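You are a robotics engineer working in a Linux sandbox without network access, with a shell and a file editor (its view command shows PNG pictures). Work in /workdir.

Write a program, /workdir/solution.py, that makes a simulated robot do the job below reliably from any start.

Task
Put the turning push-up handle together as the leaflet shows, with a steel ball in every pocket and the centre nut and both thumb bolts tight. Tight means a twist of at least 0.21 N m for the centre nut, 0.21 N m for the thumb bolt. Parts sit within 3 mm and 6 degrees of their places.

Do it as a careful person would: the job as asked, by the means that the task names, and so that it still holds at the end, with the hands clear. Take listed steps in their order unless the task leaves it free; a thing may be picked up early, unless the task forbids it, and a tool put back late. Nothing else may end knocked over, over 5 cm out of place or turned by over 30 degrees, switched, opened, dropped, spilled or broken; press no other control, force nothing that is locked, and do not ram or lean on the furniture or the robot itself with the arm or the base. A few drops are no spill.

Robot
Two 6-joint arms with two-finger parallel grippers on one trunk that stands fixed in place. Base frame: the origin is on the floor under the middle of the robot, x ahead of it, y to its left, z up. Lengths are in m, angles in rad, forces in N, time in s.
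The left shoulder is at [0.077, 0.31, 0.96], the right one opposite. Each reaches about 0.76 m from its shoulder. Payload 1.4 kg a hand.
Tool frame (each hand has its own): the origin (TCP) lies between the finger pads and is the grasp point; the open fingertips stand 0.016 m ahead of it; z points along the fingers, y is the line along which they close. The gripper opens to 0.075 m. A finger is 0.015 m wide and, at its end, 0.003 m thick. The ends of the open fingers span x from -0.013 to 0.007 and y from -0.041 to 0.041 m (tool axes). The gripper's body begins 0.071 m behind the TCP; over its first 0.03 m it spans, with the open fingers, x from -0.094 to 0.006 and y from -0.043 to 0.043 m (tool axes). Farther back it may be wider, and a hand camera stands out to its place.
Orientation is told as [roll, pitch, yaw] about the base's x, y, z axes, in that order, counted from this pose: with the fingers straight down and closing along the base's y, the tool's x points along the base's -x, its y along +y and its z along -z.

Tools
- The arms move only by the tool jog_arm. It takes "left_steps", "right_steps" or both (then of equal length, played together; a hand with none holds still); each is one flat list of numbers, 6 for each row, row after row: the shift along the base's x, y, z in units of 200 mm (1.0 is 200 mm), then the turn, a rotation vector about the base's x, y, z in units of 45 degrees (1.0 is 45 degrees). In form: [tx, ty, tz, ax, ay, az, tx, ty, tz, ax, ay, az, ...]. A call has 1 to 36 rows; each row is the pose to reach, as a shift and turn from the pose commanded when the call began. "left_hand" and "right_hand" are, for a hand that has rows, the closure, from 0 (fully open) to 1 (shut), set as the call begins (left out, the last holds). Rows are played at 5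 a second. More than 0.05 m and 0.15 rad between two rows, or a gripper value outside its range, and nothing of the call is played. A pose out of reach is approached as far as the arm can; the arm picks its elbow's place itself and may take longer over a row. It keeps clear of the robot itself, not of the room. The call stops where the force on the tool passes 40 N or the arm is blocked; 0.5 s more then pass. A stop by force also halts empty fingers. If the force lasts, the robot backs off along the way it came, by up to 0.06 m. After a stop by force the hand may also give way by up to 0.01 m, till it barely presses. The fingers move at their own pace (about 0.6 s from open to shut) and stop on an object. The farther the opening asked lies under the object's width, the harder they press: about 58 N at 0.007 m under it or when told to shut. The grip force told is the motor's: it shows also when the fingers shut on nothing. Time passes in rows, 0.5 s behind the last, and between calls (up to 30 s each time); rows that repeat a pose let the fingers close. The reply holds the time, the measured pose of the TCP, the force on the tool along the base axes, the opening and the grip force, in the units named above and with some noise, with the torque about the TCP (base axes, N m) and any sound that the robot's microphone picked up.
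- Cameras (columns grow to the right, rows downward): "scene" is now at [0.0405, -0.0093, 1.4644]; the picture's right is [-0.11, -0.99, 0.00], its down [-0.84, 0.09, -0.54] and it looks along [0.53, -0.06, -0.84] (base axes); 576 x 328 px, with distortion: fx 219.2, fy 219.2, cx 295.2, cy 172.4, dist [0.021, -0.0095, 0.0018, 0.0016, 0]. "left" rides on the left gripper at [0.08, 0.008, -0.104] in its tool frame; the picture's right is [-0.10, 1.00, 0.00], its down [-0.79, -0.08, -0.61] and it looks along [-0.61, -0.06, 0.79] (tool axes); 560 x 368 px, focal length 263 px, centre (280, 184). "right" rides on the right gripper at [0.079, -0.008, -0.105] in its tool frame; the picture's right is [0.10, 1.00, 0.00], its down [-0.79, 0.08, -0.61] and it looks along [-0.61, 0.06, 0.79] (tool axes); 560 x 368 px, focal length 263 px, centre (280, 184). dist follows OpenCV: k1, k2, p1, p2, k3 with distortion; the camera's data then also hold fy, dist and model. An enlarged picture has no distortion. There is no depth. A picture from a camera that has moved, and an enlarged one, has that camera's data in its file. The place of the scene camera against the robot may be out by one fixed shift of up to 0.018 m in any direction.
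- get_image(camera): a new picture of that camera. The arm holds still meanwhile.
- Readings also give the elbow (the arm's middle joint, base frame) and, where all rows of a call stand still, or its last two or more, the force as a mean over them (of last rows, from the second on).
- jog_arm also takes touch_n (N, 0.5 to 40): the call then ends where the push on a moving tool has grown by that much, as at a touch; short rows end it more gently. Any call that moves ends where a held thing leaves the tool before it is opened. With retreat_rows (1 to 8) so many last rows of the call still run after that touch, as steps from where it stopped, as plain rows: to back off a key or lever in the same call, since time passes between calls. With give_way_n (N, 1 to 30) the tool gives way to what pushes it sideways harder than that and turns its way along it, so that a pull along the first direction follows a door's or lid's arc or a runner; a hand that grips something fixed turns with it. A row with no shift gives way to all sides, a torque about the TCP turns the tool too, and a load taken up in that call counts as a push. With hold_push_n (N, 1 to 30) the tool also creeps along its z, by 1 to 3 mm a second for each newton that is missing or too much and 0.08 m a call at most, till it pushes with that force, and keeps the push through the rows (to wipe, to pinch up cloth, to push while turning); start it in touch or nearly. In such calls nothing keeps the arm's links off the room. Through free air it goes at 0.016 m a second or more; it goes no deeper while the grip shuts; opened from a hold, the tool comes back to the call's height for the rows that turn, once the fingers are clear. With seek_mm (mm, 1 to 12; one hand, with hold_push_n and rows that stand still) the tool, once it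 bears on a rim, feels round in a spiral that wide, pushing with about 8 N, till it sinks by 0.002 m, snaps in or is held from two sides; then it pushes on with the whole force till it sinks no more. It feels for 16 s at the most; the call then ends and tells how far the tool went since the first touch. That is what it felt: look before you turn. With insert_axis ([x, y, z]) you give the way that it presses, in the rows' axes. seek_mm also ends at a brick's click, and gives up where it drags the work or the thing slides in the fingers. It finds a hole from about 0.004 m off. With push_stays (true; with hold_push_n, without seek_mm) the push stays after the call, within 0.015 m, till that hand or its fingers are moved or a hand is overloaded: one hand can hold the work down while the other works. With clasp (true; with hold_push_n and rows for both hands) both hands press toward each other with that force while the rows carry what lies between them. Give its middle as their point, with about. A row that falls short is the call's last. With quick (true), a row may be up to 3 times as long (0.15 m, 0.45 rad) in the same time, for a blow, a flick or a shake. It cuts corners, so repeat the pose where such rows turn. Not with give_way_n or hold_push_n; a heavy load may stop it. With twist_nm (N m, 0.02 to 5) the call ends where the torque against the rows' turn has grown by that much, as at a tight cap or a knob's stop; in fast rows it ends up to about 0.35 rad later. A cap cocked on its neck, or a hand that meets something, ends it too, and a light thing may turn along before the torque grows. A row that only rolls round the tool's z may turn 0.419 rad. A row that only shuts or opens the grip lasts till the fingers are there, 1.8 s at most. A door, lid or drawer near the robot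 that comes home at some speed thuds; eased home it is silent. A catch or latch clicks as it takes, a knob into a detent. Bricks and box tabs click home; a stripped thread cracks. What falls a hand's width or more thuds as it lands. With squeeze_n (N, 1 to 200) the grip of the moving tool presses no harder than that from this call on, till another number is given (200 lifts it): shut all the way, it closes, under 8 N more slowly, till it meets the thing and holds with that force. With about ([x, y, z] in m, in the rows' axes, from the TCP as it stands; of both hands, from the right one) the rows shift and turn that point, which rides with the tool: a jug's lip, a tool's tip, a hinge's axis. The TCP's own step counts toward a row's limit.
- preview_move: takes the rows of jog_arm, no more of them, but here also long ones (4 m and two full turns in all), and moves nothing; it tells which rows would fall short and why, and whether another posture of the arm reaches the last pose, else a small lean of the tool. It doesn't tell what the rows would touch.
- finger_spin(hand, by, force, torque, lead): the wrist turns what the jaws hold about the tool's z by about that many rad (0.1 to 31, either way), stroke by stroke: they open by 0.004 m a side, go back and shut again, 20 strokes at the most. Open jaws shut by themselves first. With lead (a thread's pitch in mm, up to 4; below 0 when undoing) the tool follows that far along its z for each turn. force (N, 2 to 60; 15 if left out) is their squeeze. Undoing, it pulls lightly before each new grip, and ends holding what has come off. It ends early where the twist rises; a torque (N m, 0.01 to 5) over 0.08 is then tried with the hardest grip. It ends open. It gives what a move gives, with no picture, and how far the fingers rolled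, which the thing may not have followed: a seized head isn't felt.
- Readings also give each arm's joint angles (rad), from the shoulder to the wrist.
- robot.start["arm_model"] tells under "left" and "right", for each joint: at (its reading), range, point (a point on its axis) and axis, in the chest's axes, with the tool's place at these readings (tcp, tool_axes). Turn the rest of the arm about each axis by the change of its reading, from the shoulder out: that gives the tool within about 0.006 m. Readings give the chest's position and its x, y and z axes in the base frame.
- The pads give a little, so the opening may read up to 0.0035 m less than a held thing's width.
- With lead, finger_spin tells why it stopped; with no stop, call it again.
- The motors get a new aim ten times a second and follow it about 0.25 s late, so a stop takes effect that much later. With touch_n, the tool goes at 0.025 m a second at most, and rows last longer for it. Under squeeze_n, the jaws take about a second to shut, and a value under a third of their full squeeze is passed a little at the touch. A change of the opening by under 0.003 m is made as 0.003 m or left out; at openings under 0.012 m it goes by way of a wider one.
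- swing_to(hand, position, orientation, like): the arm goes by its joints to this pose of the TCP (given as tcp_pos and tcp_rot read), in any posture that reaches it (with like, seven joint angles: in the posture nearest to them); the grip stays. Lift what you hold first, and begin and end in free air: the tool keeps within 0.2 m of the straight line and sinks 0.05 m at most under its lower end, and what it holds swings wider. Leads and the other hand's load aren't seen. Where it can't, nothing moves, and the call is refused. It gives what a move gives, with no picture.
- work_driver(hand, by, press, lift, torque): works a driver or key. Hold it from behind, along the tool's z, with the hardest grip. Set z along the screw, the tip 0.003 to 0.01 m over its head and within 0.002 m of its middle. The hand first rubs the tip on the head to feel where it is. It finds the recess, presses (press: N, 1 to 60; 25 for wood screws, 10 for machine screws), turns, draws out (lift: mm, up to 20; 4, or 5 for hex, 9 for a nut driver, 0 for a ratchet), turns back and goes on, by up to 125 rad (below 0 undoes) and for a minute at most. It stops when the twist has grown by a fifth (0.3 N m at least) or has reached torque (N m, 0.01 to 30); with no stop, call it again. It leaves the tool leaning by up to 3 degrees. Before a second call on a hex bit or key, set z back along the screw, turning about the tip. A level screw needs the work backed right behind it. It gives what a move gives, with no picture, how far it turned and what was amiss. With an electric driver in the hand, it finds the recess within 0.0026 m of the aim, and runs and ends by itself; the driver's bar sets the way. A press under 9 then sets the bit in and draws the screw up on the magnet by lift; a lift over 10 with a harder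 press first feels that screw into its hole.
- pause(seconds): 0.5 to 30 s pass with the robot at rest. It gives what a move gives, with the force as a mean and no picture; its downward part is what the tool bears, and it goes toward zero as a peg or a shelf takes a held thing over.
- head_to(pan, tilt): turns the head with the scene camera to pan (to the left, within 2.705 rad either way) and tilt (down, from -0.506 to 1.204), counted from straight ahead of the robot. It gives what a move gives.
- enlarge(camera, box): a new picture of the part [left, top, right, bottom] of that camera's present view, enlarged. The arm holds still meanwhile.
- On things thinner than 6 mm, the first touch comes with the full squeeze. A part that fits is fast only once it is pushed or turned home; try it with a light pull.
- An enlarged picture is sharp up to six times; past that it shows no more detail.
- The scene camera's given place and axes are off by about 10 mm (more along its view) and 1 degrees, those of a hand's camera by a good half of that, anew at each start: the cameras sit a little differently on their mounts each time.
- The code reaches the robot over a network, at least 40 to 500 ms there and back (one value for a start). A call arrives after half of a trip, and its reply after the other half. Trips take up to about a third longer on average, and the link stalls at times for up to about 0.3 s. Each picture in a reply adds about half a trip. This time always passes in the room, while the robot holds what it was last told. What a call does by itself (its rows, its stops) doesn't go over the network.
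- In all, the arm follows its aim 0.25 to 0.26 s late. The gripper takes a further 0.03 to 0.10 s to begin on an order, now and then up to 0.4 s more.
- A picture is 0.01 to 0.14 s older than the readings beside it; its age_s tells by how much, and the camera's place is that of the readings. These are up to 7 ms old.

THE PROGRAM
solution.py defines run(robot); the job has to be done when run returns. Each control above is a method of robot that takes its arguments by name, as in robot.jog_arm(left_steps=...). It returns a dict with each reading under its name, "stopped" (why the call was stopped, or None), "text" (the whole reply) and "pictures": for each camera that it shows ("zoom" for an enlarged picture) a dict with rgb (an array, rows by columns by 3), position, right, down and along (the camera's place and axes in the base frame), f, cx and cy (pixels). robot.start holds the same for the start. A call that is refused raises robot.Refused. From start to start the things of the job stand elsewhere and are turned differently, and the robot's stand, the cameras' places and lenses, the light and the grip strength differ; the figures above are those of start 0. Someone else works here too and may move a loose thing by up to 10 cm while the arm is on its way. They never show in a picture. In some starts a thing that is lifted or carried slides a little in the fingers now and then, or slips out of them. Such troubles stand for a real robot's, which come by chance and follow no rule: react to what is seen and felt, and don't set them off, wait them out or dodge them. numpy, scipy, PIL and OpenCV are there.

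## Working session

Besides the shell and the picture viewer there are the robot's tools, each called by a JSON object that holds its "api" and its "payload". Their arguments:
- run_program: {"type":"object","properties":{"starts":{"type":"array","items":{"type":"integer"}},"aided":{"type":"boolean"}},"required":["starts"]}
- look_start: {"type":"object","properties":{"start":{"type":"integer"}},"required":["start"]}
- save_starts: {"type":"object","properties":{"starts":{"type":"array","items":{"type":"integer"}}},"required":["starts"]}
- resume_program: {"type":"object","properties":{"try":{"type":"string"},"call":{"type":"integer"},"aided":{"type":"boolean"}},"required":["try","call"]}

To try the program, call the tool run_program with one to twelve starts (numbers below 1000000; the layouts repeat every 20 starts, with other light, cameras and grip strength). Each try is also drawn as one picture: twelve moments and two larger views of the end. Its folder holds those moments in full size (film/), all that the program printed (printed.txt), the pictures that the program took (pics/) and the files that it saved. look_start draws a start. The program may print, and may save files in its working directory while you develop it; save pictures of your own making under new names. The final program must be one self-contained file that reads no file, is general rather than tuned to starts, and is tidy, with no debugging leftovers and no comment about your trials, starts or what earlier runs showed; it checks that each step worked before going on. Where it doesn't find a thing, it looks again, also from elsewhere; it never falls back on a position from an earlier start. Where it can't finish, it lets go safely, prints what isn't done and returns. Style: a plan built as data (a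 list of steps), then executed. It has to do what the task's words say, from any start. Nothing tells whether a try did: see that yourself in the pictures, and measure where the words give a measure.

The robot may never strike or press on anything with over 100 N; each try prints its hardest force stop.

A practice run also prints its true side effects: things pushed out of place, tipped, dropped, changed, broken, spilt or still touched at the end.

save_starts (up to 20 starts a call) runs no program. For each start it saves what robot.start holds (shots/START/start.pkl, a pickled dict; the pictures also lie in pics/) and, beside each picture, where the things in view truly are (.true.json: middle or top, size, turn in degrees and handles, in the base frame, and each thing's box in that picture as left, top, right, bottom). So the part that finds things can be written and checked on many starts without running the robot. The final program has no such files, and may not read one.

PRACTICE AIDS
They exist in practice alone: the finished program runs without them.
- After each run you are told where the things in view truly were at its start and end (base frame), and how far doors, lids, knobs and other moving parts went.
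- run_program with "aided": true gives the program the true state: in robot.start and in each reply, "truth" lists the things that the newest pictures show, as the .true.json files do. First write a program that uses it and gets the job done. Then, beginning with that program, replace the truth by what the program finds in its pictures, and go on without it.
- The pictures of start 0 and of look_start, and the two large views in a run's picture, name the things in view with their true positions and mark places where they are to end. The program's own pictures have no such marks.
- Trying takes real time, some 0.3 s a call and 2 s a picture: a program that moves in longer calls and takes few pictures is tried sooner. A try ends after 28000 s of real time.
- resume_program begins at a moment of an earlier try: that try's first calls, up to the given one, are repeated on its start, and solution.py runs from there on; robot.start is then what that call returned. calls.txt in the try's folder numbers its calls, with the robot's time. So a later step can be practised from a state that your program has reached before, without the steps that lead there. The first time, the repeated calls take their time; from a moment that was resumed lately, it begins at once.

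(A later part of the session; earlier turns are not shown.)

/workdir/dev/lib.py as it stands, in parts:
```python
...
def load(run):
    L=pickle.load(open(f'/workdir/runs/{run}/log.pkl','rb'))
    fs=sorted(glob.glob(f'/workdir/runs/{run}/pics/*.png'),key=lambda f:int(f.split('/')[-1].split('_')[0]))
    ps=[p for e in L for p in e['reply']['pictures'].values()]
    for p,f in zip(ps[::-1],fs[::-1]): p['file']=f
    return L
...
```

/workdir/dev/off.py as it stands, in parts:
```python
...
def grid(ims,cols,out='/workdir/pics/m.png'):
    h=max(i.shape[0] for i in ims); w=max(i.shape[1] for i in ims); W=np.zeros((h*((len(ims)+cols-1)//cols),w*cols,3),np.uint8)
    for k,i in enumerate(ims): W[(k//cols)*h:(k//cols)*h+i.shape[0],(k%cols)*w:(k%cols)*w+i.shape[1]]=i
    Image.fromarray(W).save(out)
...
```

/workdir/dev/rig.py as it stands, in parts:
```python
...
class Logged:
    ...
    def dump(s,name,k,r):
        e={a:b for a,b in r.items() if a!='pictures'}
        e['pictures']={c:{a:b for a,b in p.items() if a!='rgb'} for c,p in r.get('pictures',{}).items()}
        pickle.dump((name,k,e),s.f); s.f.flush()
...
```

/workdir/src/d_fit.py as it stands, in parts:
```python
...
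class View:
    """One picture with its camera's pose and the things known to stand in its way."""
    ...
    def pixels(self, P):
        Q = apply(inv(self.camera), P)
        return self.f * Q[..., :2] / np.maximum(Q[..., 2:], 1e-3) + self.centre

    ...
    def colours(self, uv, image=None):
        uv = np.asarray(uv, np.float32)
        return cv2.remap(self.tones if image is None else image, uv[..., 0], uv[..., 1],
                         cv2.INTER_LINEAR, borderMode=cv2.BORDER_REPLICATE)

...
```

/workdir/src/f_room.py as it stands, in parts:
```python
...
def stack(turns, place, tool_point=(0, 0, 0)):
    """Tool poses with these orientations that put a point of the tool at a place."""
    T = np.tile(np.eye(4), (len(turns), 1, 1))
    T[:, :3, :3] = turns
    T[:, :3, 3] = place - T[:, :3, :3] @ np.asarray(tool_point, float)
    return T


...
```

{"api": "run_program", "payload": {"starts": [0,1,2,3,4,5,6,7,8,9], "aided": true}}

```text
start 0: the program ran to its end; ended at 10 s after 17 calls; force stops 0; side effects: none; picture: runs/041_start0/film.png
truly, at the start (base frame, m): handle base middle [0.496, -0.056, 0.767], turned -178.0 degrees; steel ball middle [0.523, 0.119, 0.748], turned -114.0 degrees; steel ball middle [0.511, 0.298, 0.748], turned -3.0 degrees; steel ball middle [0.358, 0.175, 0.748], turned 97.0 degrees; steel ball middle [0.592, 0.349, 0.748], turned -9.0 degrees; steel ball middle [0.381, -0.101, 0.748], turned -12.0 degrees; bronze bush middle [0.564, 0.273, 0.753], turned -140.0 degrees; turning disc middle [0.393, -0.304, 0.753], turned -101.0 degrees; grip bar middle [0.69, -0.342, 0.756], turned 179.0 degrees; upright middle [0.359, 0.226, 0.77], turned -38.0 degrees; upright middle [0.372, 0.315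, 0.77], turned -49.0 degrees; centre nut middle [0.546, 0.215, 0.748], turned 9.0 degrees; thumb bolt middle [0.535, -0.245, 0.749], turned -174.0 degrees; thumb bolt middle [0.703, -0.183, 0.749], turned 167.0 degrees; pencil middle [0.42, 0.7, 0.964], turned -100.0 degrees; top accessory chest drawer middle [0.465, 0.82, 0.863], slid to 0.0 (shut 0.0, open 0.375)
truly, at the end (base frame, m): handle base middle [0.496, -0.056, 0.767], turned -178.0 degrees; steel ball middle [0.523, 0.119, 0.748], turned -114.0 degrees; steel ball middle [0.511, 0.298, 0.748], turned -3.0 degrees; steel ball middle [0.358, 0.175, 0.748], turned 97.0 degrees; steel ball middle [0.592, 0.349, 0.748], turned -9.0 degrees; steel ball middle [0.573, 0.126, 0.748], turned -56.0 degrees; steel ball middle [0.381, -0.101, 0.748], turned -12.0 degrees; bronze bush middle [0.564, 0.273, 0.753], turned -140.0 degrees; turning disc middle [0.393, -0.304, 0.753], turned -101.0 degrees; grip bar middle [0.69, -0.342, 0.756], turned 179.0 degrees; upright middle [0.359, 0.226, 0.77], turned -38.0 degrees; upright middle [0.372, 0.315, 0.77], turned -49.0 degrees; centre nut middle [0.546, 0.215, 0.748], turned 9.0 degrees; thumb bolt middle [0.535, -0.245, 0.749], turned -174.0 degrees; thumb bolt middle [0.703, -0.183, 0.749], turned 167.0 degrees; pencil middle [0.42, 0.7, 0.964], turned -100.0 degrees
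truly, parts that move: top accessory chest drawer slides from 0 (shut) to 375 (open) mm: 0 at the start, 0 to 0 on the way, 0 at the end

start 1: the program ran to its end; ended at 11 s after 17 calls; force stops 0; side effects: none; picture: runs/041_start1/film.png
truly, at the start (base frame, m): handle base middle [0.473, 0.017, 0.767], turned -85.0 degrees; steel ball middle [0.305, 0.221, 0.748], turned -96.0 degrees; steel ball middle [0.416, 0.362, 0.748], turned -96.0 degrees; steel ball middle [0.324, -0.125, 0.748], turned -92.0 degrees; steel ball middle [0.285, 0.082, 0.748], turned -141.0 degrees; steel ball middle [0.469, 0.196, 0.748], turned -98.0 degrees; steel ball middle [0.308, -0.002, 0.748], turned -70.0 degrees; bronze bush middle [0.506, 0.313, 0.753], turned -170.0 degrees; turning disc middle [0.606, -0.437, 0.753], turned 5.0 degrees; grip bar middle [0.651, -0.186, 0.756], turned -104.0 degrees; upright middle [0.515, 0.17, 0.77], turned -40.0 degrees; upright middle [0.346, 0.136, 0.77], turned 135.0 degrees; centre nut middle [0.369, 0.366, 0.748], turned -40.0 degrees; thumb bolt middle [0.464, -0.237, 0.749], turned -33.0 degrees; thumb bolt middle [0.41, -0.312, 0.749], turned -93.0 degrees; leaflet middle [0.659, 0.158, 0.882], turned -90.0 degrees
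truly, at the end (base frame, m): handle base middle [0.473, 0.017, 0.767], turned -85.0 degrees; steel ball middle [0.305, 0.221, 0.748], turned -96.0 degrees; steel ball middle [0.416, 0.362, 0.748], turned -96.0 degrees; steel ball middle [0.324, -0.125, 0.748], turned -92.0 degrees; steel ball middle [0.285, 0.082, 0.748], turned -141.0 degrees; steel ball middle [0.469, 0.196, 0.748], turned -98.0 degrees; steel ball middle [0.308, -0.002, 0.748], turned -70.0 degrees; bronze bush middle [0.506, 0.313, 0.753], turned -170.0 degrees; turning disc middle [0.606, -0.437, 0.753], turned 5.0 degrees; grip bar middle [0.651, -0.186, 0.756], turned -104.0 degrees; upright middle [0.515, 0.17, 0.77], turned -40.0 degrees; upright middle [0.346, 0.136, 0.77], turned 135.0 degrees; centre nut middle [0.369, 0.366, 0.748], turned -40.0 degrees; thumb bolt middle [0.464, -0.237, 0.749], turned -33.0 degrees; thumb bolt middle [0.41, -0.312, 0.749], turned -93.0 degrees; yellow plug middle [0.355, -0.561, 0.747], turned 1.0 degrees

start 2: the program ran to its end; ended at 8 s after 17 calls; force stops 0; side effects: none; picture: runs/041_start2/film.png
truly, at the start (base frame, m): handle base middle [0.455, 0.057, 0.767], turned -74.0 degrees; steel ball middle [0.47, 0.503, 0.748], turned -82.0 degrees; steel ball middle [0.352, 0.233, 0.748], turned 127.0 degrees; steel ball middle [0.594, 0.238, 0.748], turned 42.0 degrees; steel ball middle [0.399, 0.18, 0.748], turned 175.0 degrees; steel ball middle [0.525, 0.211, 0.748], turned -28.0 degrees; bronze bush middle [0.584, 0.081, 0.753], turned 44.0 degrees; turning disc middle [0.43, -0.138, 0.753], turned -87.0 degrees; grip bar middle [0.575, -0.171, 0.756], turned 105.0 degrees; upright middle [0.47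, 0.439, 0.77], turned -94.0 degrees; upright middle [0.44, 0.398, 0.77], turned -174.0 degrees; centre nut middle [0.528, 0.255, 0.748], turned 0.0 degrees; thumb bolt middle [0.487, -0.33, 0.749], turned -100.0 degrees; thumb bolt middle [0.721, -0.068, 0.749], turned -22.0 degrees; yellow plug middle [0.405, -0.511, 0.747], turned 1.0 degrees; green plug middle [0.477, -0.541, 0.747], turned 1.0 degrees
truly, at the end (base frame, m): handle base middle [0.455, 0.057, 0.767], turned -74.0 degrees; steel ball middle [0.47, 0.503, 0.748], turned -82.0 degrees; steel ball middle [0.352, 0.233, 0.748], turned 127.0 degrees; steel ball middle [0.594, 0.238, 0.748], turned 42.0 degrees; steel ball middle [0.399, 0.18, 0.748], turned 175.0 degrees; steel ball middle [0.525, 0.211, 0.748], turned -28.0 degrees; bronze bush middle [0.584, 0.081, 0.753], turned 44.0 degrees; turning disc middle [0.43, -0.138, 0.753], turned -87.0 degrees; grip bar middle [0.575, -0.171, 0.756], turned 105.0 degrees; upright middle [0.47, 0.439, 0.77], turned -94.0 degrees; upright middle [0.44, 0.398, 0.77], turned -174.0 degrees; centre nut middle [0.528, 0.255, 0.748], turned 0.0 degrees; thumb bolt middle [0.487, -0.33, 0.749], turned -100.0 degrees; thumb bolt middle [0.721, -0.068, 0.749], turned -22.0 degrees; yellow plug middle [0.405, -0.511, 0.747], turned 1.0 degrees; green plug middle [0.477, -0.541, 0.747], turned 1.0 degrees

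start 3: the program ran to its end; ended at 15 s after 17 calls; force stops 0; side effects: none; picture: runs/041_start3/film.png
truly, at the start (base frame, m): handle base middle [0.368, 0.129, 0.767], turned -90.0 degrees; steel ball middle [0.298, 0.262, 0.756], turned 84.0 degrees; steel ball middle [0.251, 0.435, 0.748], turned 105.0 degrees; steel ball middle [0.4, 0.377, 0.748], turned -120.0 degrees; steel ball middle [0.419, 0.322, 0.748], turned -3.0 degrees; steel ball middle [0.249, 0.176, 0.748], turned 32.0 degrees; steel ball middle [0.312, 0.465, 0.748], turned 2.0 degrees; bronze bush middle [0.21, 0.368, 0.753], turned 129.0 degrees; turning disc middle [0.292, -0.083, 0.753], turned -123.0 degrees; grip bar middle [0.47, -0.075, 0.762], turned -90.0 degrees; upright middle [0.425, 0.447, 0.77], turned 93.0 degrees; upright middle [0.267, 0.538, 0.77], turned -157.0 degrees; centre nut middle [0.375, 0.258, 0.748], turned -149.0 degrees; thumb bolt middle [0.528, -0.226, 0.749], turned 12.0 degrees; thumb bolt middle [0.563, -0.086, 0.749], turned -9.0 degrees; leaflet middle [0.561, 0.275, 0.882], turned -91.0 degrees
truly, at the end (base frame, m): handle base middle [0.368, 0.129, 0.767], turned -90.0 degrees; steel ball middle [0.298, 0.262, 0.756], turned 84.0 degrees; steel ball middle [0.251, 0.435, 0.748], turned 105.0 degrees; steel ball middle [0.4, 0.377, 0.748], turned -120.0 degrees; steel ball middle [0.419, 0.322, 0.748], turned -3.0 degrees; steel ball middle [0.249, 0.176, 0.748], turned 32.0 degrees; steel ball middle [0.312, 0.465, 0.748], turned 2.0 degrees; bronze bush middle [0.21, 0.368, 0.753], turned 129.0 degrees; turning disc middle [0.292, -0.083, 0.753], turned -123.0 degrees; grip bar middle [0.47, -0.075, 0.762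], turned -90.0 degrees; upright middle [0.425, 0.447, 0.77], turned 93.0 degrees; upright middle [0.267, 0.538, 0.77], turned -157.0 degrees; centre nut middle [0.375, 0.258, 0.748], turned -149.0 degrees; thumb bolt middle [0.528, -0.226, 0.749], turned 12.0 degrees; thumb bolt middle [0.563, -0.086, 0.749], turned -9.0 degrees; yellow plug middle [0.255, -0.461, 0.747], turned 1.0 degrees

start 4: the program ran to its end; ended at 10 s after 17 calls; force stops 0; side effects: none; picture: runs/041_start4/film.png
truly, at the start (base frame, m): handle base middle [0.458, 0.072, 0.767], turned -89.0 degrees; steel ball middle [0.3, 0.223, 0.748], turned 115.0 degrees; steel ball middle [0.467, 0.223, 0.748], turned 162.0 degrees; steel ball middle [0.4, 0.445, 0.748], turned 85.0 degrees; steel ball middle [0.535, 0.186, 0.748], turned -158.0 degrees; steel ball middle [0.383, 0.478, 0.748], turned -5.0 degrees; steel ball middle [0.368, 0.405, 0.748], turned 80.0 degrees; bronze bush middle [0.331, 0.032, 0.753], turned 89.0 degrees; turning disc middle [0.379, -0.15, 0.753], turned -167.0 degrees; grip bar middle [0.625, -0.036, 0.756], turned 179.0 degrees; upright middle [0.521, 0.382, 0.77], turned 96.0 degrees; upright middle [0.309, 0.152, 0.77], turned 103.0 degrees; centre nut middle [0.419, 0.376, 0.748], turned -76.0 degrees; thumb bolt middle [0.509, -0.111, 0.749], turned -68.0 degrees; thumb bolt middle [0.499, -0.229, 0.749], turned -146.0 degrees; yellow plug middle [0.355, -0.511, 0.747], turned 1.0 degrees
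truly, at the end (base frame, m): handle base middle [0.458, 0.072, 0.767], turned -89.0 degrees; steel ball middle [0.3, 0.223, 0.748], turned 115.0 degrees; steel ball middle [0.467, 0.223, 0.748], turned 162.0 degrees; steel ball middle [0.4, 0.445, 0.748], turned 85.0 degrees; steel ball middle [0.535, 0.186, 0.748], turned -158.0 degrees; steel ball middle [0.383, 0.478, 0.748], turned -5.0 degrees; steel ball middle [0.368, 0.405, 0.748], turned 80.0 degrees; bronze bush middle [0.331, 0.032, 0.753], turned 89.0 degrees; turning disc middle [0.379, -0.15, 0.753], turned -167.0 degrees; grip bar middle [0.625, -0.036, 0.756], turned 179.0 degrees; upright middle [0.521, 0.382, 0.77], turned 96.0 degrees; upright middle [0.309, 0.152, 0.77], turned 103.0 degrees; centre nut middle [0.419, 0.376, 0.748], turned -76.0 degrees; thumb bolt middle [0.509, -0.111, 0.749], turned -68.0 degrees; thumb bolt middle [0.499, -0.229, 0.749], turned -146.0 degrees; yellow plug middle [0.355, -0.511, 0.747], turned 1.0 degrees

start 5: the program ran to its end; ended at 7 s after 17 calls; force stops 0; side effects: none; picture: runs/041_start5/film.png
truly, at the start (base frame, m): handle base middle [0.48, 0.125, 0.767], turned -90.0 degrees; steel ball middle [0.305, 0.092, 0.748], turned -60.0 degrees; steel ball middle [0.35, 0.124, 0.748], turned -32.0 degrees; steel ball middle [0.483, 0.254, 0.748], turned -52.0 degrees; steel ball middle [0.506, 0.364, 0.748], turned -176.0 degrees; steel ball middle [0.407, 0.017, 0.748], turned -102.0 degrees; steel ball middle [0.517, 0.491, 0.748], turned -18.0 degrees; bronze bush middle [0.353, 0.204, 0.753], turned 7.0 degrees; turning disc middle [0.395, -0.13, 0.753], turned -95.0 degrees; grip bar middle [0.57, -0.075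, 0.762], turned -90.0 degrees; upright middle [0.385, 0.46, 0.77], turned 99.0 degrees; upright middle [0.309, 0.204, 0.77], turned 19.0 degrees; centre nut middle [0.464, 0.424, 0.748], turned 142.0 degrees; thumb bolt middle [0.673, -0.004, 0.749], turned -11.0 degrees; thumb bolt middle [0.657, -0.108, 0.749], turned 9.0 degrees; leaflet middle [0.654, 0.265, 0.882], turned -90.0 degrees
truly, at the end (base frame, m): handle base middle [0.48, 0.125, 0.767], turned -90.0 degrees; steel ball middle [0.305, 0.092, 0.748], turned -60.0 degrees; steel ball middle [0.35, 0.124, 0.748], turned -32.0 degrees; steel ball middle [0.483, 0.254, 0.748], turned -52.0 degrees; steel ball middle [0.506, 0.364, 0.748], turned -176.0 degrees; steel ball middle [0.407, 0.017, 0.748], turned -102.0 degrees; steel ball middle [0.517, 0.491, 0.748], turned -18.0 degrees; bronze bush middle [0.353, 0.204, 0.753], turned 7.0 degrees; turning disc middle [0.395, -0.13, 0.753], turned -95.0 degrees; grip bar middle [0.57, -0.075, 0.762], turned -90.0 degrees; upright middle [0.385, 0.46, 0.77], turned 99.0 degrees; upright middle [0.309, 0.204, 0.77], turned 19.0 degrees; centre nut middle [0.464, 0.424, 0.748], turned 142.0 degrees; thumb bolt middle [0.673, -0.004, 0.749], turned -11.0 degrees; thumb bolt middle [0.657, -0.108, 0.749], turned 9.0 degrees; yellow plug middle [0.355, -0.461, 0.747], turned 1.0 degrees

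start 6: the program ran to its end; ended at 6 s after 17 calls; force stops 0; side effects: none; picture: runs/041_start6/film.png
truly, at the start (base frame, m): handle base middle [0.495, -0.081, 0.767], turned -95.0 degrees; steel ball middle [0.35, -0.048, 0.748], turned -103.0 degrees; steel ball middle [0.555, 0.044, 0.748], turned -72.0 degrees; steel ball middle [0.422, -0.235, 0.748], turned -154.0 degrees; steel ball middle [0.509, 0.217, 0.748], turned -172.0 degrees; steel ball middle [0.468, -0.195, 0.748], turned 164.0 degrees; steel ball middle [0.555, 0.097, 0.748], turned 20.0 degrees; bronze bush middle [0.356, 0.08, 0.753], turned 154.0 degrees; turning disc middle [0.424, -0.45, 0.753], turned 61.0 degrees; grip bar middle [0.69, -0.385, 0.756], turned 31.0 degrees; upright middle [0.508, 0.068, 0.77], turned -164.0 degrees; upright middle [0.43, 0.302, 0.77], turned -71.0 degrees; centre nut middle [0.563, 0.182, 0.748], turned -37.0 degrees; thumb bolt middle [0.69, -0.505, 0.749], turned 1.0 degrees; thumb bolt middle [0.529, -0.252, 0.749], turned -53.0 degrees; pencil middle [0.42, 0.65, 0.964], turned -100.0 degrees
truly, at the end (base frame, m): handle base middle [0.495, -0.081, 0.767], turned -95.0 degrees; steel ball middle [0.35, -0.048, 0.748], turned -103.0 degrees; steel ball middle [0.555, 0.044, 0.748], turned -72.0 degrees; steel ball middle [0.422, -0.235, 0.748], turned -154.0 degrees; steel ball middle [0.509, 0.217, 0.748], turned -172.0 degrees; steel ball middle [0.555, 0.097, 0.748], turned 20.0 degrees; bronze bush middle [0.356, 0.08, 0.753], turned 154.0 degrees; turning disc middle [0.424, -0.45, 0.753], turned 61.0 degrees; grip bar middle [0.69, -0.385, 0.756], turned 31.0 degrees; upright middle [0.508, 0.068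, 0.77], turned -164.0 degrees; upright middle [0.43, 0.302, 0.77], turned -71.0 degrees; centre nut middle [0.563, 0.182, 0.748], turned -37.0 degrees; thumb bolt middle [0.69, -0.505, 0.749], turned 1.0 degrees; thumb bolt middle [0.529, -0.252, 0.749], turned -53.0 degrees; pencil middle [0.42, 0.65, 0.964], turned -100.0 degrees; yellow plug middle [0.405, -0.661, 0.747], turned 1.0 degrees

start 7: the program ran to its end; ended at 8 s after 17 calls; force stops 0; side effects: none; picture: runs/041_start7/film.png
truly, at the start (base frame, m): handle base middle [0.416, 0.116, 0.767], turned -86.0 degrees; steel ball middle [0.432, 0.268, 0.748], turned -80.0 degrees; steel ball middle [0.333, 0.275, 0.756], turned -145.0 degrees; steel ball middle [0.35, 0.437, 0.748], turned 130.0 degrees; steel ball middle [0.28, 0.045, 0.748], turned -142.0 degrees; steel ball middle [0.433, 0.388, 0.748], turned 173.0 degrees; steel ball middle [0.479, 0.318, 0.748], turned 116.0 degrees; bronze bush middle [0.281, 0.178, 0.753], turned -100.0 degrees; turning disc middle [0.331, -0.091, 0.753], turned -89.0 degrees; grip bar middle [0.596, -0.149, 0.756], turned -38.0 degrees; upright middle [0.472, 0.36, 0.77], turned 69.0 degrees; upright middle [0.474, 0.267, 0.77], turned -37.0 degrees; centre nut middle [0.416, 0.487, 0.748], turned -71.0 degrees; thumb bolt middle [0.568, -0.265, 0.749], turned -49.0 degrees; thumb bolt middle [0.316, -0.257, 0.749], turned -85.0 degrees; yellow plug middle [0.305, -0.461, 0.747], turned 1.0 degrees
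truly, at the end (base frame, m): handle base middle [0.416, 0.116, 0.767], turned -86.0 degrees; steel ball middle [0.432, 0.268, 0.748], turned -80.0 degrees; steel ball middle [0.333, 0.275, 0.756], turned -145.0 degrees; steel ball middle [0.35, 0.437, 0.748], turned 130.0 degrees; steel ball middle [0.28, 0.045, 0.748], turned -142.0 degrees; steel ball middle [0.433, 0.388, 0.748], turned 173.0 degrees; steel ball middle [0.479, 0.318, 0.748], turned 116.0 degrees; bronze bush middle [0.281, 0.178, 0.753], turned -100.0 degrees; turning disc middle [0.331, -0.091, 0.753], turned -89.0 degrees; grip bar middle [0.596, -0.149, 0.756], turned -38.0 degrees; upright middle [0.472, 0.36, 0.77], turned 69.0 degrees; upright middle [0.474, 0.267, 0.77], turned -37.0 degrees; centre nut middle [0.416, 0.487, 0.748], turned -71.0 degrees; thumb bolt middle [0.568, -0.265, 0.749], turned -49.0 degrees; thumb bolt middle [0.316, -0.257, 0.749], turned -85.0 degrees; yellow plug middle [0.305, -0.461, 0.747], turned 1.0 degrees

start 8: the program ran to its end; ended at 12 s after 17 calls; force stops 0; side effects: none; picture: runs/041_start8/film.png
truly, at the start (base frame, m): handle base middle [0.53, 0.125, 0.767], turned -90.0 degrees; steel ball middle [0.385, 0.246, 0.748], turned 41.0 degrees; steel ball middle [0.477, 0.542, 0.748], turned -57.0 degrees; bronze bush middle [0.394, 0.164, 0.753], turned 142.0 degrees; turning disc middle [0.408, -0.085, 0.753], turned -76.0 degrees; grip bar middle [0.691, -0.225, 0.756], turned -125.0 degrees; upright middle [0.362, 0.441, 0.77], turned 114.0 degrees; upright middle [0.445, 0.418, 0.77], turned 177.0 degrees; centre nut middle [0.464, 0.474, 0.748], turned 172.0 degrees; thumb bolt middle [0.529,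 -0.165, 0.749], turned 139.0 degrees; thumb bolt middle [0.712, -0.019, 0.749], turned -126.0 degrees; yellow plug middle [0.405, -0.461, 0.747], turned 1.0 degrees; green plug middle [0.477, -0.491, 0.747], turned 1.0 degrees; pencil middle [0.42, 0.85, 0.964], turned -100.0 degrees; blue plug middle [0.513, -0.611, 0.747], turned 1.0 degrees; top accessory chest drawer middle [0.465, 0.97, 0.863], slid to 0.0 (shut 0.0, open 0.375)
truly, at the end (base frame, m): handle base middle [0.53, 0.125, 0.767], turned -90.0 degrees; steel ball middle [0.42, 0.084, 0.748], turned -82.0 degrees; steel ball middle [0.385, 0.246, 0.748], turned 41.0 degrees; steel ball middle [0.477, 0.542, 0.748], turned -57.0 degrees; bronze bush middle [0.394, 0.164, 0.753], turned 142.0 degrees; turning disc middle [0.408, -0.085, 0.753], turned -76.0 degrees; grip bar middle [0.691, -0.225, 0.756], turned -125.0 degrees; upright middle [0.362, 0.441, 0.77], turned 114.0 degrees; upright middle [0.445, 0.418, 0.77], turned 177.0 degrees; centre nut middle [0.464, 0.474, 0.748], turned 172.0 degrees; thumb bolt middle [0.529, -0.165, 0.749], turned 139.0 degrees; thumb bolt middle [0.712, -0.019, 0.749], turned -126.0 degrees; yellow plug middle [0.405, -0.461, 0.747], turned 1.0 degrees; green plug middle [0.477, -0.491, 0.747], turned 1.0 degrees
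truly, parts that move: top accessory chest drawer slides from 0 (shut) to 375 (open) mm: 0 at the start, 0 to 0 on the way, 0 at the end

start 9: the program ran to its end; ended at 6 s after 17 calls; force stops 0; side effects: none; picture: runs/041_start9/film.png
truly, at the start (base frame, m): handle base middle [0.478, -0.099, 0.767], turned -91.0 degrees; steel ball middle [0.487, 0.136, 0.748], turned 86.0 degrees; steel ball middle [0.393, 0.027, 0.748], turned -136.0 degrees; bronze bush middle [0.387, 0.222, 0.753], turned -146.0 degrees; turning disc middle [0.409, -0.32, 0.753], turned 20.0 degrees; grip bar middle [0.57, -0.275, 0.762], turned -90.0 degrees; upright middle [0.473, 0.216, 0.77], turned 80.0 degrees; upright middle [0.306, 0.213, 0.77], turned 104.0 degrees; centre nut middle [0.49, 0.08, 0.748], turned 134.0 degrees; thumb bolt middle [0.665, -0.224, 0.749], turned 164.0 degrees; thumb bolt middle [0.662, -0.422, 0.749], turned -56.0 degrees; pencil middle [0.37, 0.65, 0.964], turned -100.0 degrees; yellow plug middle [0.355, -0.661, 0.747], turned 1.0 degrees; green plug middle [0.427, -0.691, 0.747], turned 1.0 degrees; blue plug middle [0.463, -0.811, 0.747], turned 1.0 degrees; top accessory chest drawer middle [0.415, 0.77, 0.863], slid to 0.0 (shut 0.0, open 0.375)
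truly, at the end (base frame, m): handle base middle [0.478, -0.099, 0.767], turned -91.0 degrees; steel ball middle [0.35, -0.087, 0.748], turned -66.0 degrees; steel ball middle [0.297, -0.065, 0.748], turned 166.0 degrees; steel ball middle [0.487, 0.136, 0.748], turned 86.0 degrees; steel ball middle [0.393, 0.027, 0.748], turned -136.0 degrees; bronze bush middle [0.387, 0.222, 0.753], turned -146.0 degrees; turning disc middle [0.409, -0.32, 0.753], turned 20.0 degrees; grip bar middle [0.57, -0.275, 0.762], turned -90.0 degrees; upright middle [0.473, 0.216, 0.77], turned 80.0 degrees; upright middle [0.306, 0.213, 0.77], turned 104.0 degrees; centre nut middle [0.49, 0.08, 0.748], turned 134.0 degrees; thumb bolt middle [0.665, -0.224, 0.749], turned 164.0 degrees; thumb bolt middle [0.662, -0.422, 0.749], turned -56.0 degrees; pencil middle [0.37, 0.65, 0.964], turned -100.0 degrees; yellow plug middle [0.355, -0.661, 0.747], turned 1.0 degrees; top accessory chest drawer middle [0.415, 0.77, 0.863], slid to 0.0 (shut 0.0, open 0.375)
truly, parts that move: top accessory chest drawer slides from 0 (shut) to 375 (open) mm: 0 at the start, 0 to 0 on the way, 0 at the end
```

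```bash
cd /workdir; python - <<'E'
exec(open('/workdir/dev/off.py').read())
ims=[]
for s in (0,1,3,6,8,9):
    P,T=pickle.load(open(f'runs/041_start{s}/scene.pkl','rb')); ims.append(P[1]['rgb'][...,:3])
grid(ims,2)
print([t for t in T if t['name'] in('leaflet','handle base')])
E
```

```text
[{'name': 'handle base', 'centre': [0.478, -0.099, 0.767], 'size': [0.16, 0.16, 0.054], 'yaw': -91.0, 'tilt': 0, 'foot_top_z': [0.74, 0.794]}]
```

View /workdir/pics/m.png

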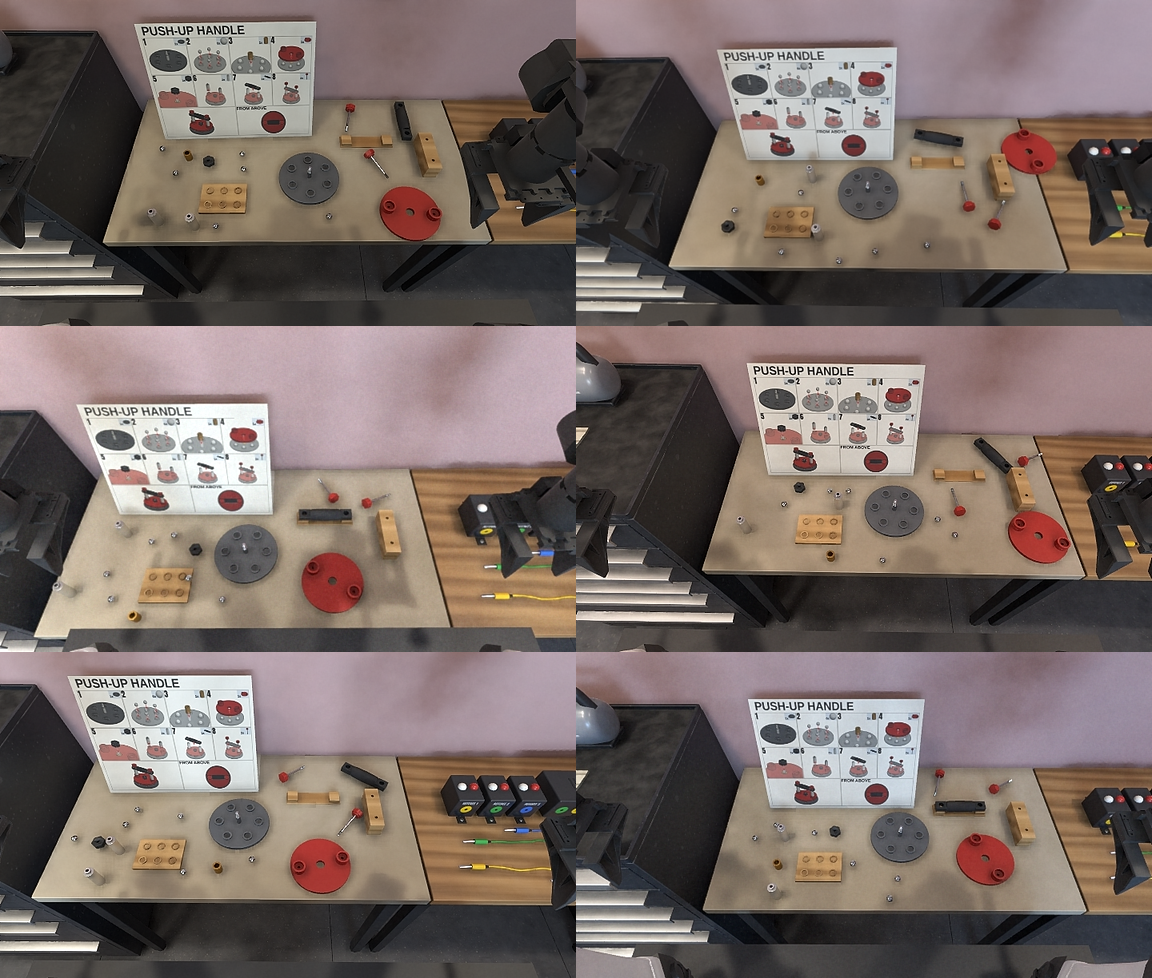

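```bash
cd /workdir; python - <<'E'
exec(open('/workdir/dev/off.py').read())
ims=[]
for s,k in ((3,2),(8,6),(9,3),(6,13)):
    P,T=pickle.load(open(f'runs/041_start{s}/scene.pkl','rb')); ims.append(P[k]['rgb'][...,:3])
grid(ims,2)
for s in (1,3,5):
    P,T=pickle.load(open(f'runs/041_start{s}/scene.pkl','rb')); print([t for t in T if t['name'] in('leaflet',)], P[0]['f'],P[2]['f'])
S=pickle.load(open('dev/survey.pkl','rb')); print([(s,c) for s in S for n,c,y,t in S[s] if n=='leaflet'])
print(sorted({n for s in S for n,c,y,t in S[s]}))
E
```

```text
[] 233.7 1151.5
[] 240.1 1153.3
[] 287.3 1152.1
[(1, array([0.659, 0.158, 0.882])), (3, array([0.561, 0.275, 0.882])), (5, array([0.654, 0.265, 0.882])), (10, array([0.654, 0.115, 0.882])), (15, array([0.704, 0.261, 0.882]))]
['blue plug', 'bronze bush', 'centre nut', 'green plug', 'grip bar', 'handle base', 'leaflet', 'pencil', 'second accessory chest drawer', 'steel ball', 'thumb bolt', 'top accessory chest drawer', 'turning disc', 'upright', 'yellow plug']
```

View /workdir/pics/m.png

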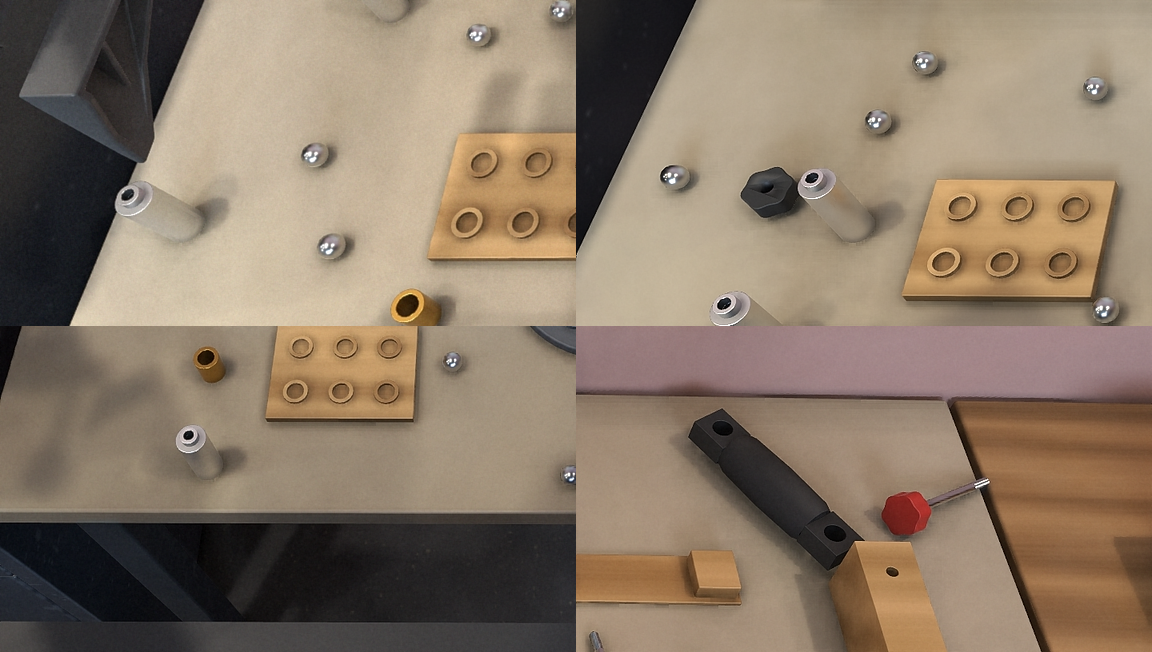

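```bash
cd /workdir; cat > src/j_survey.py <<'E'
# ---------------------------------------------------------------- finding things on the table

MAP_PIXEL = 0.0008
MAP_LOW, MAP_HIGH = np.array([0.1, -0.72]), np.array([0.86, 0.72])


def overhead(views):
    """Joins pictures taken from one point into one that looks straight down on the table."""
    eye = views[0].camera[:3, 3]
    height, width = np.round((MAP_HIGH - MAP_LOW) / MAP_PIXEL).astype(int)
    rows, columns = np.mgrid[:height, :width].astype(np.float32)
    ground = np.stack([MAP_HIGH[0] - rows * MAP_PIXEL, MAP_HIGH[1] - columns * MAP_PIXEL, TABLE_Z + 0 * rows], -1)
    total, weights = np.zeros((height, width, 3), np.float32), np.full((height, width), 1e-9, np.float32)
    for view in views:
        uv = view.pixels(ground).astype(np.float32)
        weight = (np.clip(np.minimum(uv, view.size - 1 - uv).min(-1), 0, 40) * (view.f / 1000) ** 6).astype(np.float32)
        total += weight[..., None] * view.colours(uv, view.rgb)
        weights += weight
    cy, cx = (MAP_HIGH - eye[:2]) / MAP_PIXEL + 0.5
    return View(dict(rgb=(total / weights[..., None]).astype(np.uint8), f=(eye[2] - TABLE_Z) / MAP_PIXEL, cx=cx, cy=cy,
                     right=-EY, down=-EX, along=-EZ, position=eye))
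E
python - <<'E'
exec(open('/workdir/dev/off.py').read())
M={}
for s in range(10):
    P,T=pickle.load(open(f'runs/041_start{s}/scene.pkl','rb')); t0=time.time(); v=overhead([View(p) for p in P[1:]]); M[s]=v
print(time.time()-t0)
pickle.dump({s:dict(rgb=v.rgb,f=v.f,cx=v.centre[0]+.5,cy=v.centre[1]+.5,right=-EY,down=-EX,along=-EZ,position=v.camera[:3,3]) for s,v in M.items()},open('dev/maps.pkl','wb'))
ims=[]
for s in (3,6):
    v=M[s]; t=v.tones; c=v.pixels(np.array([[.45,0,.74]]))[0].astype(int); ref=np.median(t[c[1]-150:c[1]+150,c[0]-350:c[0]+350].reshape(-1,3),0); d=t-ref
    F=np.stack([d.mean(2)*100+128,(d[...,0]-d[...,1])*200+128,(d[...,1]-d[...,2])*300+128],-1).clip(0,255).astype(np.uint8)
    ims+=[cv2.resize(v.rgb,None,fx=.38,fy=.38,interpolation=cv2.INTER_AREA),cv2.resize(np.dstack([F[...,2]]*3),None,fx=.38,fy=.38,interpolation=cv2.INTER_AREA)]
grid(ims,2)
S=pickle.load(open('dev/survey.pkl','rb'))
import collections; A=collections.defaultdict(list)
for s,v in M.items():
    t=v.tones; c=v.pixels(np.array([[.45,0,.74]]))[0].astype(int); ref=np.median(t[c[1]-150:c[1]+150,c[0]-350:c[0]+350].reshape(-1,3),0); A['table'].append(np.exp(ref)-20)
print(np.array(A['table']).round())
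E
```

```text
2.0670006275177
[[136. 118.  92.]
 [147. 129. 107.]
 [141. 110.  87.]
 [157. 141. 118.]
 [161. 131. 109.]
 [143. 119.  99.]
 [162. 139. 115.]
 [139. 117.  97.]
 [161. 140. 118.]
 [152. 135. 113.]]
```

View /workdir/pics/m.png

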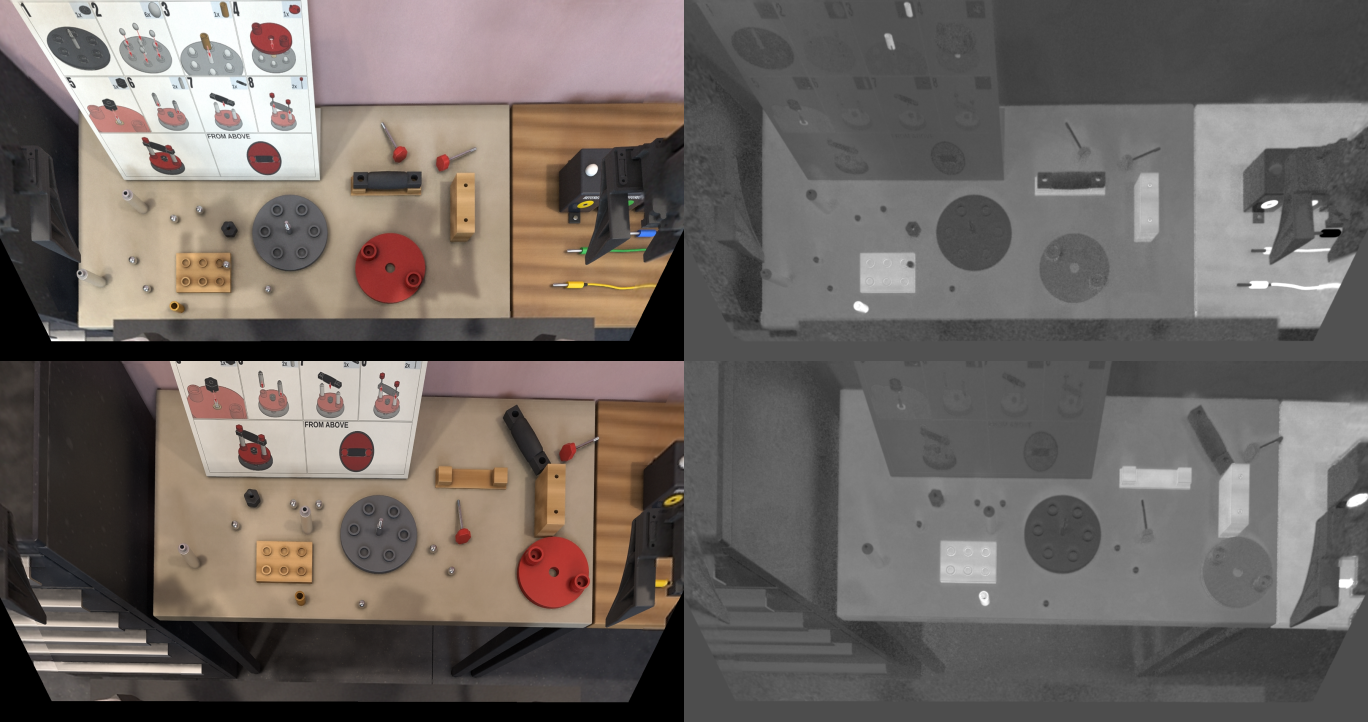

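```bash
cd /workdir; python - <<'E'
exec(open('/workdir/dev/off.py').read())
M={s:View(p) for s,p in pickle.load(open('dev/maps.pkl','rb')).items()}
pts={3:dict(table=(420,230),shadow=(465,270),wood=(200,272),blocktop=(463,200),bronze=(178,308),red=(385,285),head=(399,155),base=(288,252),bar=(385,180),nut=(224,229),ball=(134,260),ball2=(268,289),trayball=(226,264),uptop=(124,193),upside=(136,203),white=(290,170),wall=(420,60),side=(540,200),shank=(389,135)),
6:dict(table=(430,240),shadow=(215,240),wood=(284,201),blocktop=(549,130),bronze=(301,241),red=(550,230),head=(463,175),base=(378,190),bar=(525,78),nut=(247,137),ball=(433,188),ball2=(362,244),uptop=(180,186),upside=(191,197),white=(390,108),wall=(500,15),side=(610,110),shank=(460,152))}
for k in pts[3]:
    row=[]
    for s in (3,6):
        if k not in pts[s]: continue
        v=M[s]; t=v.tones; c=v.pixels(np.array([[.45,0,.74]]))[0].astype(int); ref=np.median(t[c[1]-150:c[1]+150,c[0]-350:c[0]+350].reshape(-1,3),0)
        x,y=(np.array(pts[s][k])/.38).astype(int); r=1 if k=='shank' else 3; d=(t[y-r:y+r+1,x-r:x+r+1]-ref).mean((0,1)); row.append(np.array([d.mean(),d[0]-d[1],d[1]-d[2]]).round(2))
    print(k,*row)
E
```

```text
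table [-0.08  0.02 -0.03] [-0.04  0.   -0.  ]
shadow [-0.15  0.02 -0.03] [ 0.05 -0.01 -0.  ]
wood [0.03 0.12 0.19] [0.08 0.12 0.19]
blocktop [0.17 0.1  0.15] [0.04 0.11 0.16]
bronze [-0.22  0.17  0.48] [-0.58  0.2   0.42]
red [-0.56  0.82 -0.11] [-0.41  0.78 -0.07]
head [-0.49  0.76 -0.08] [-0.66  0.78 -0.06]
base [-0.38 -0.08 -0.18] [-0.35 -0.09 -0.18]
bar [-0.6  -0.11 -0.2 ] [-0.93 -0.1  -0.18]
nut [-0.77 -0.08 -0.16] [-0.85 -0.08 -0.14]
ball [ 0.07 -0.04 -0.13] [ 0.08 -0.11 -0.16]
ball2 [ 0.1  -0.07 -0.17] [-0.14 -0.11 -0.18]
trayball [ 0.12 -0.05 -0.17]
uptop [-0.41 -0.06 -0.17] [-0.39 -0.03 -0.15]
upside [ 0.07 -0.02 -0.04] [-0.13 -0.01 -0.01]
white [ 0.41 -0.12 -0.15] [ 0.3  -0.11 -0.14]
wall [ 0.25  0.02 -0.2 ] [-0.04  0.05 -0.17]
side [-0.27  0.16  0.16] [-0.34  0.15  0.14]
shank [-0.12  0.01 -0.17] [-0.2  -0.02 -0.15]
```

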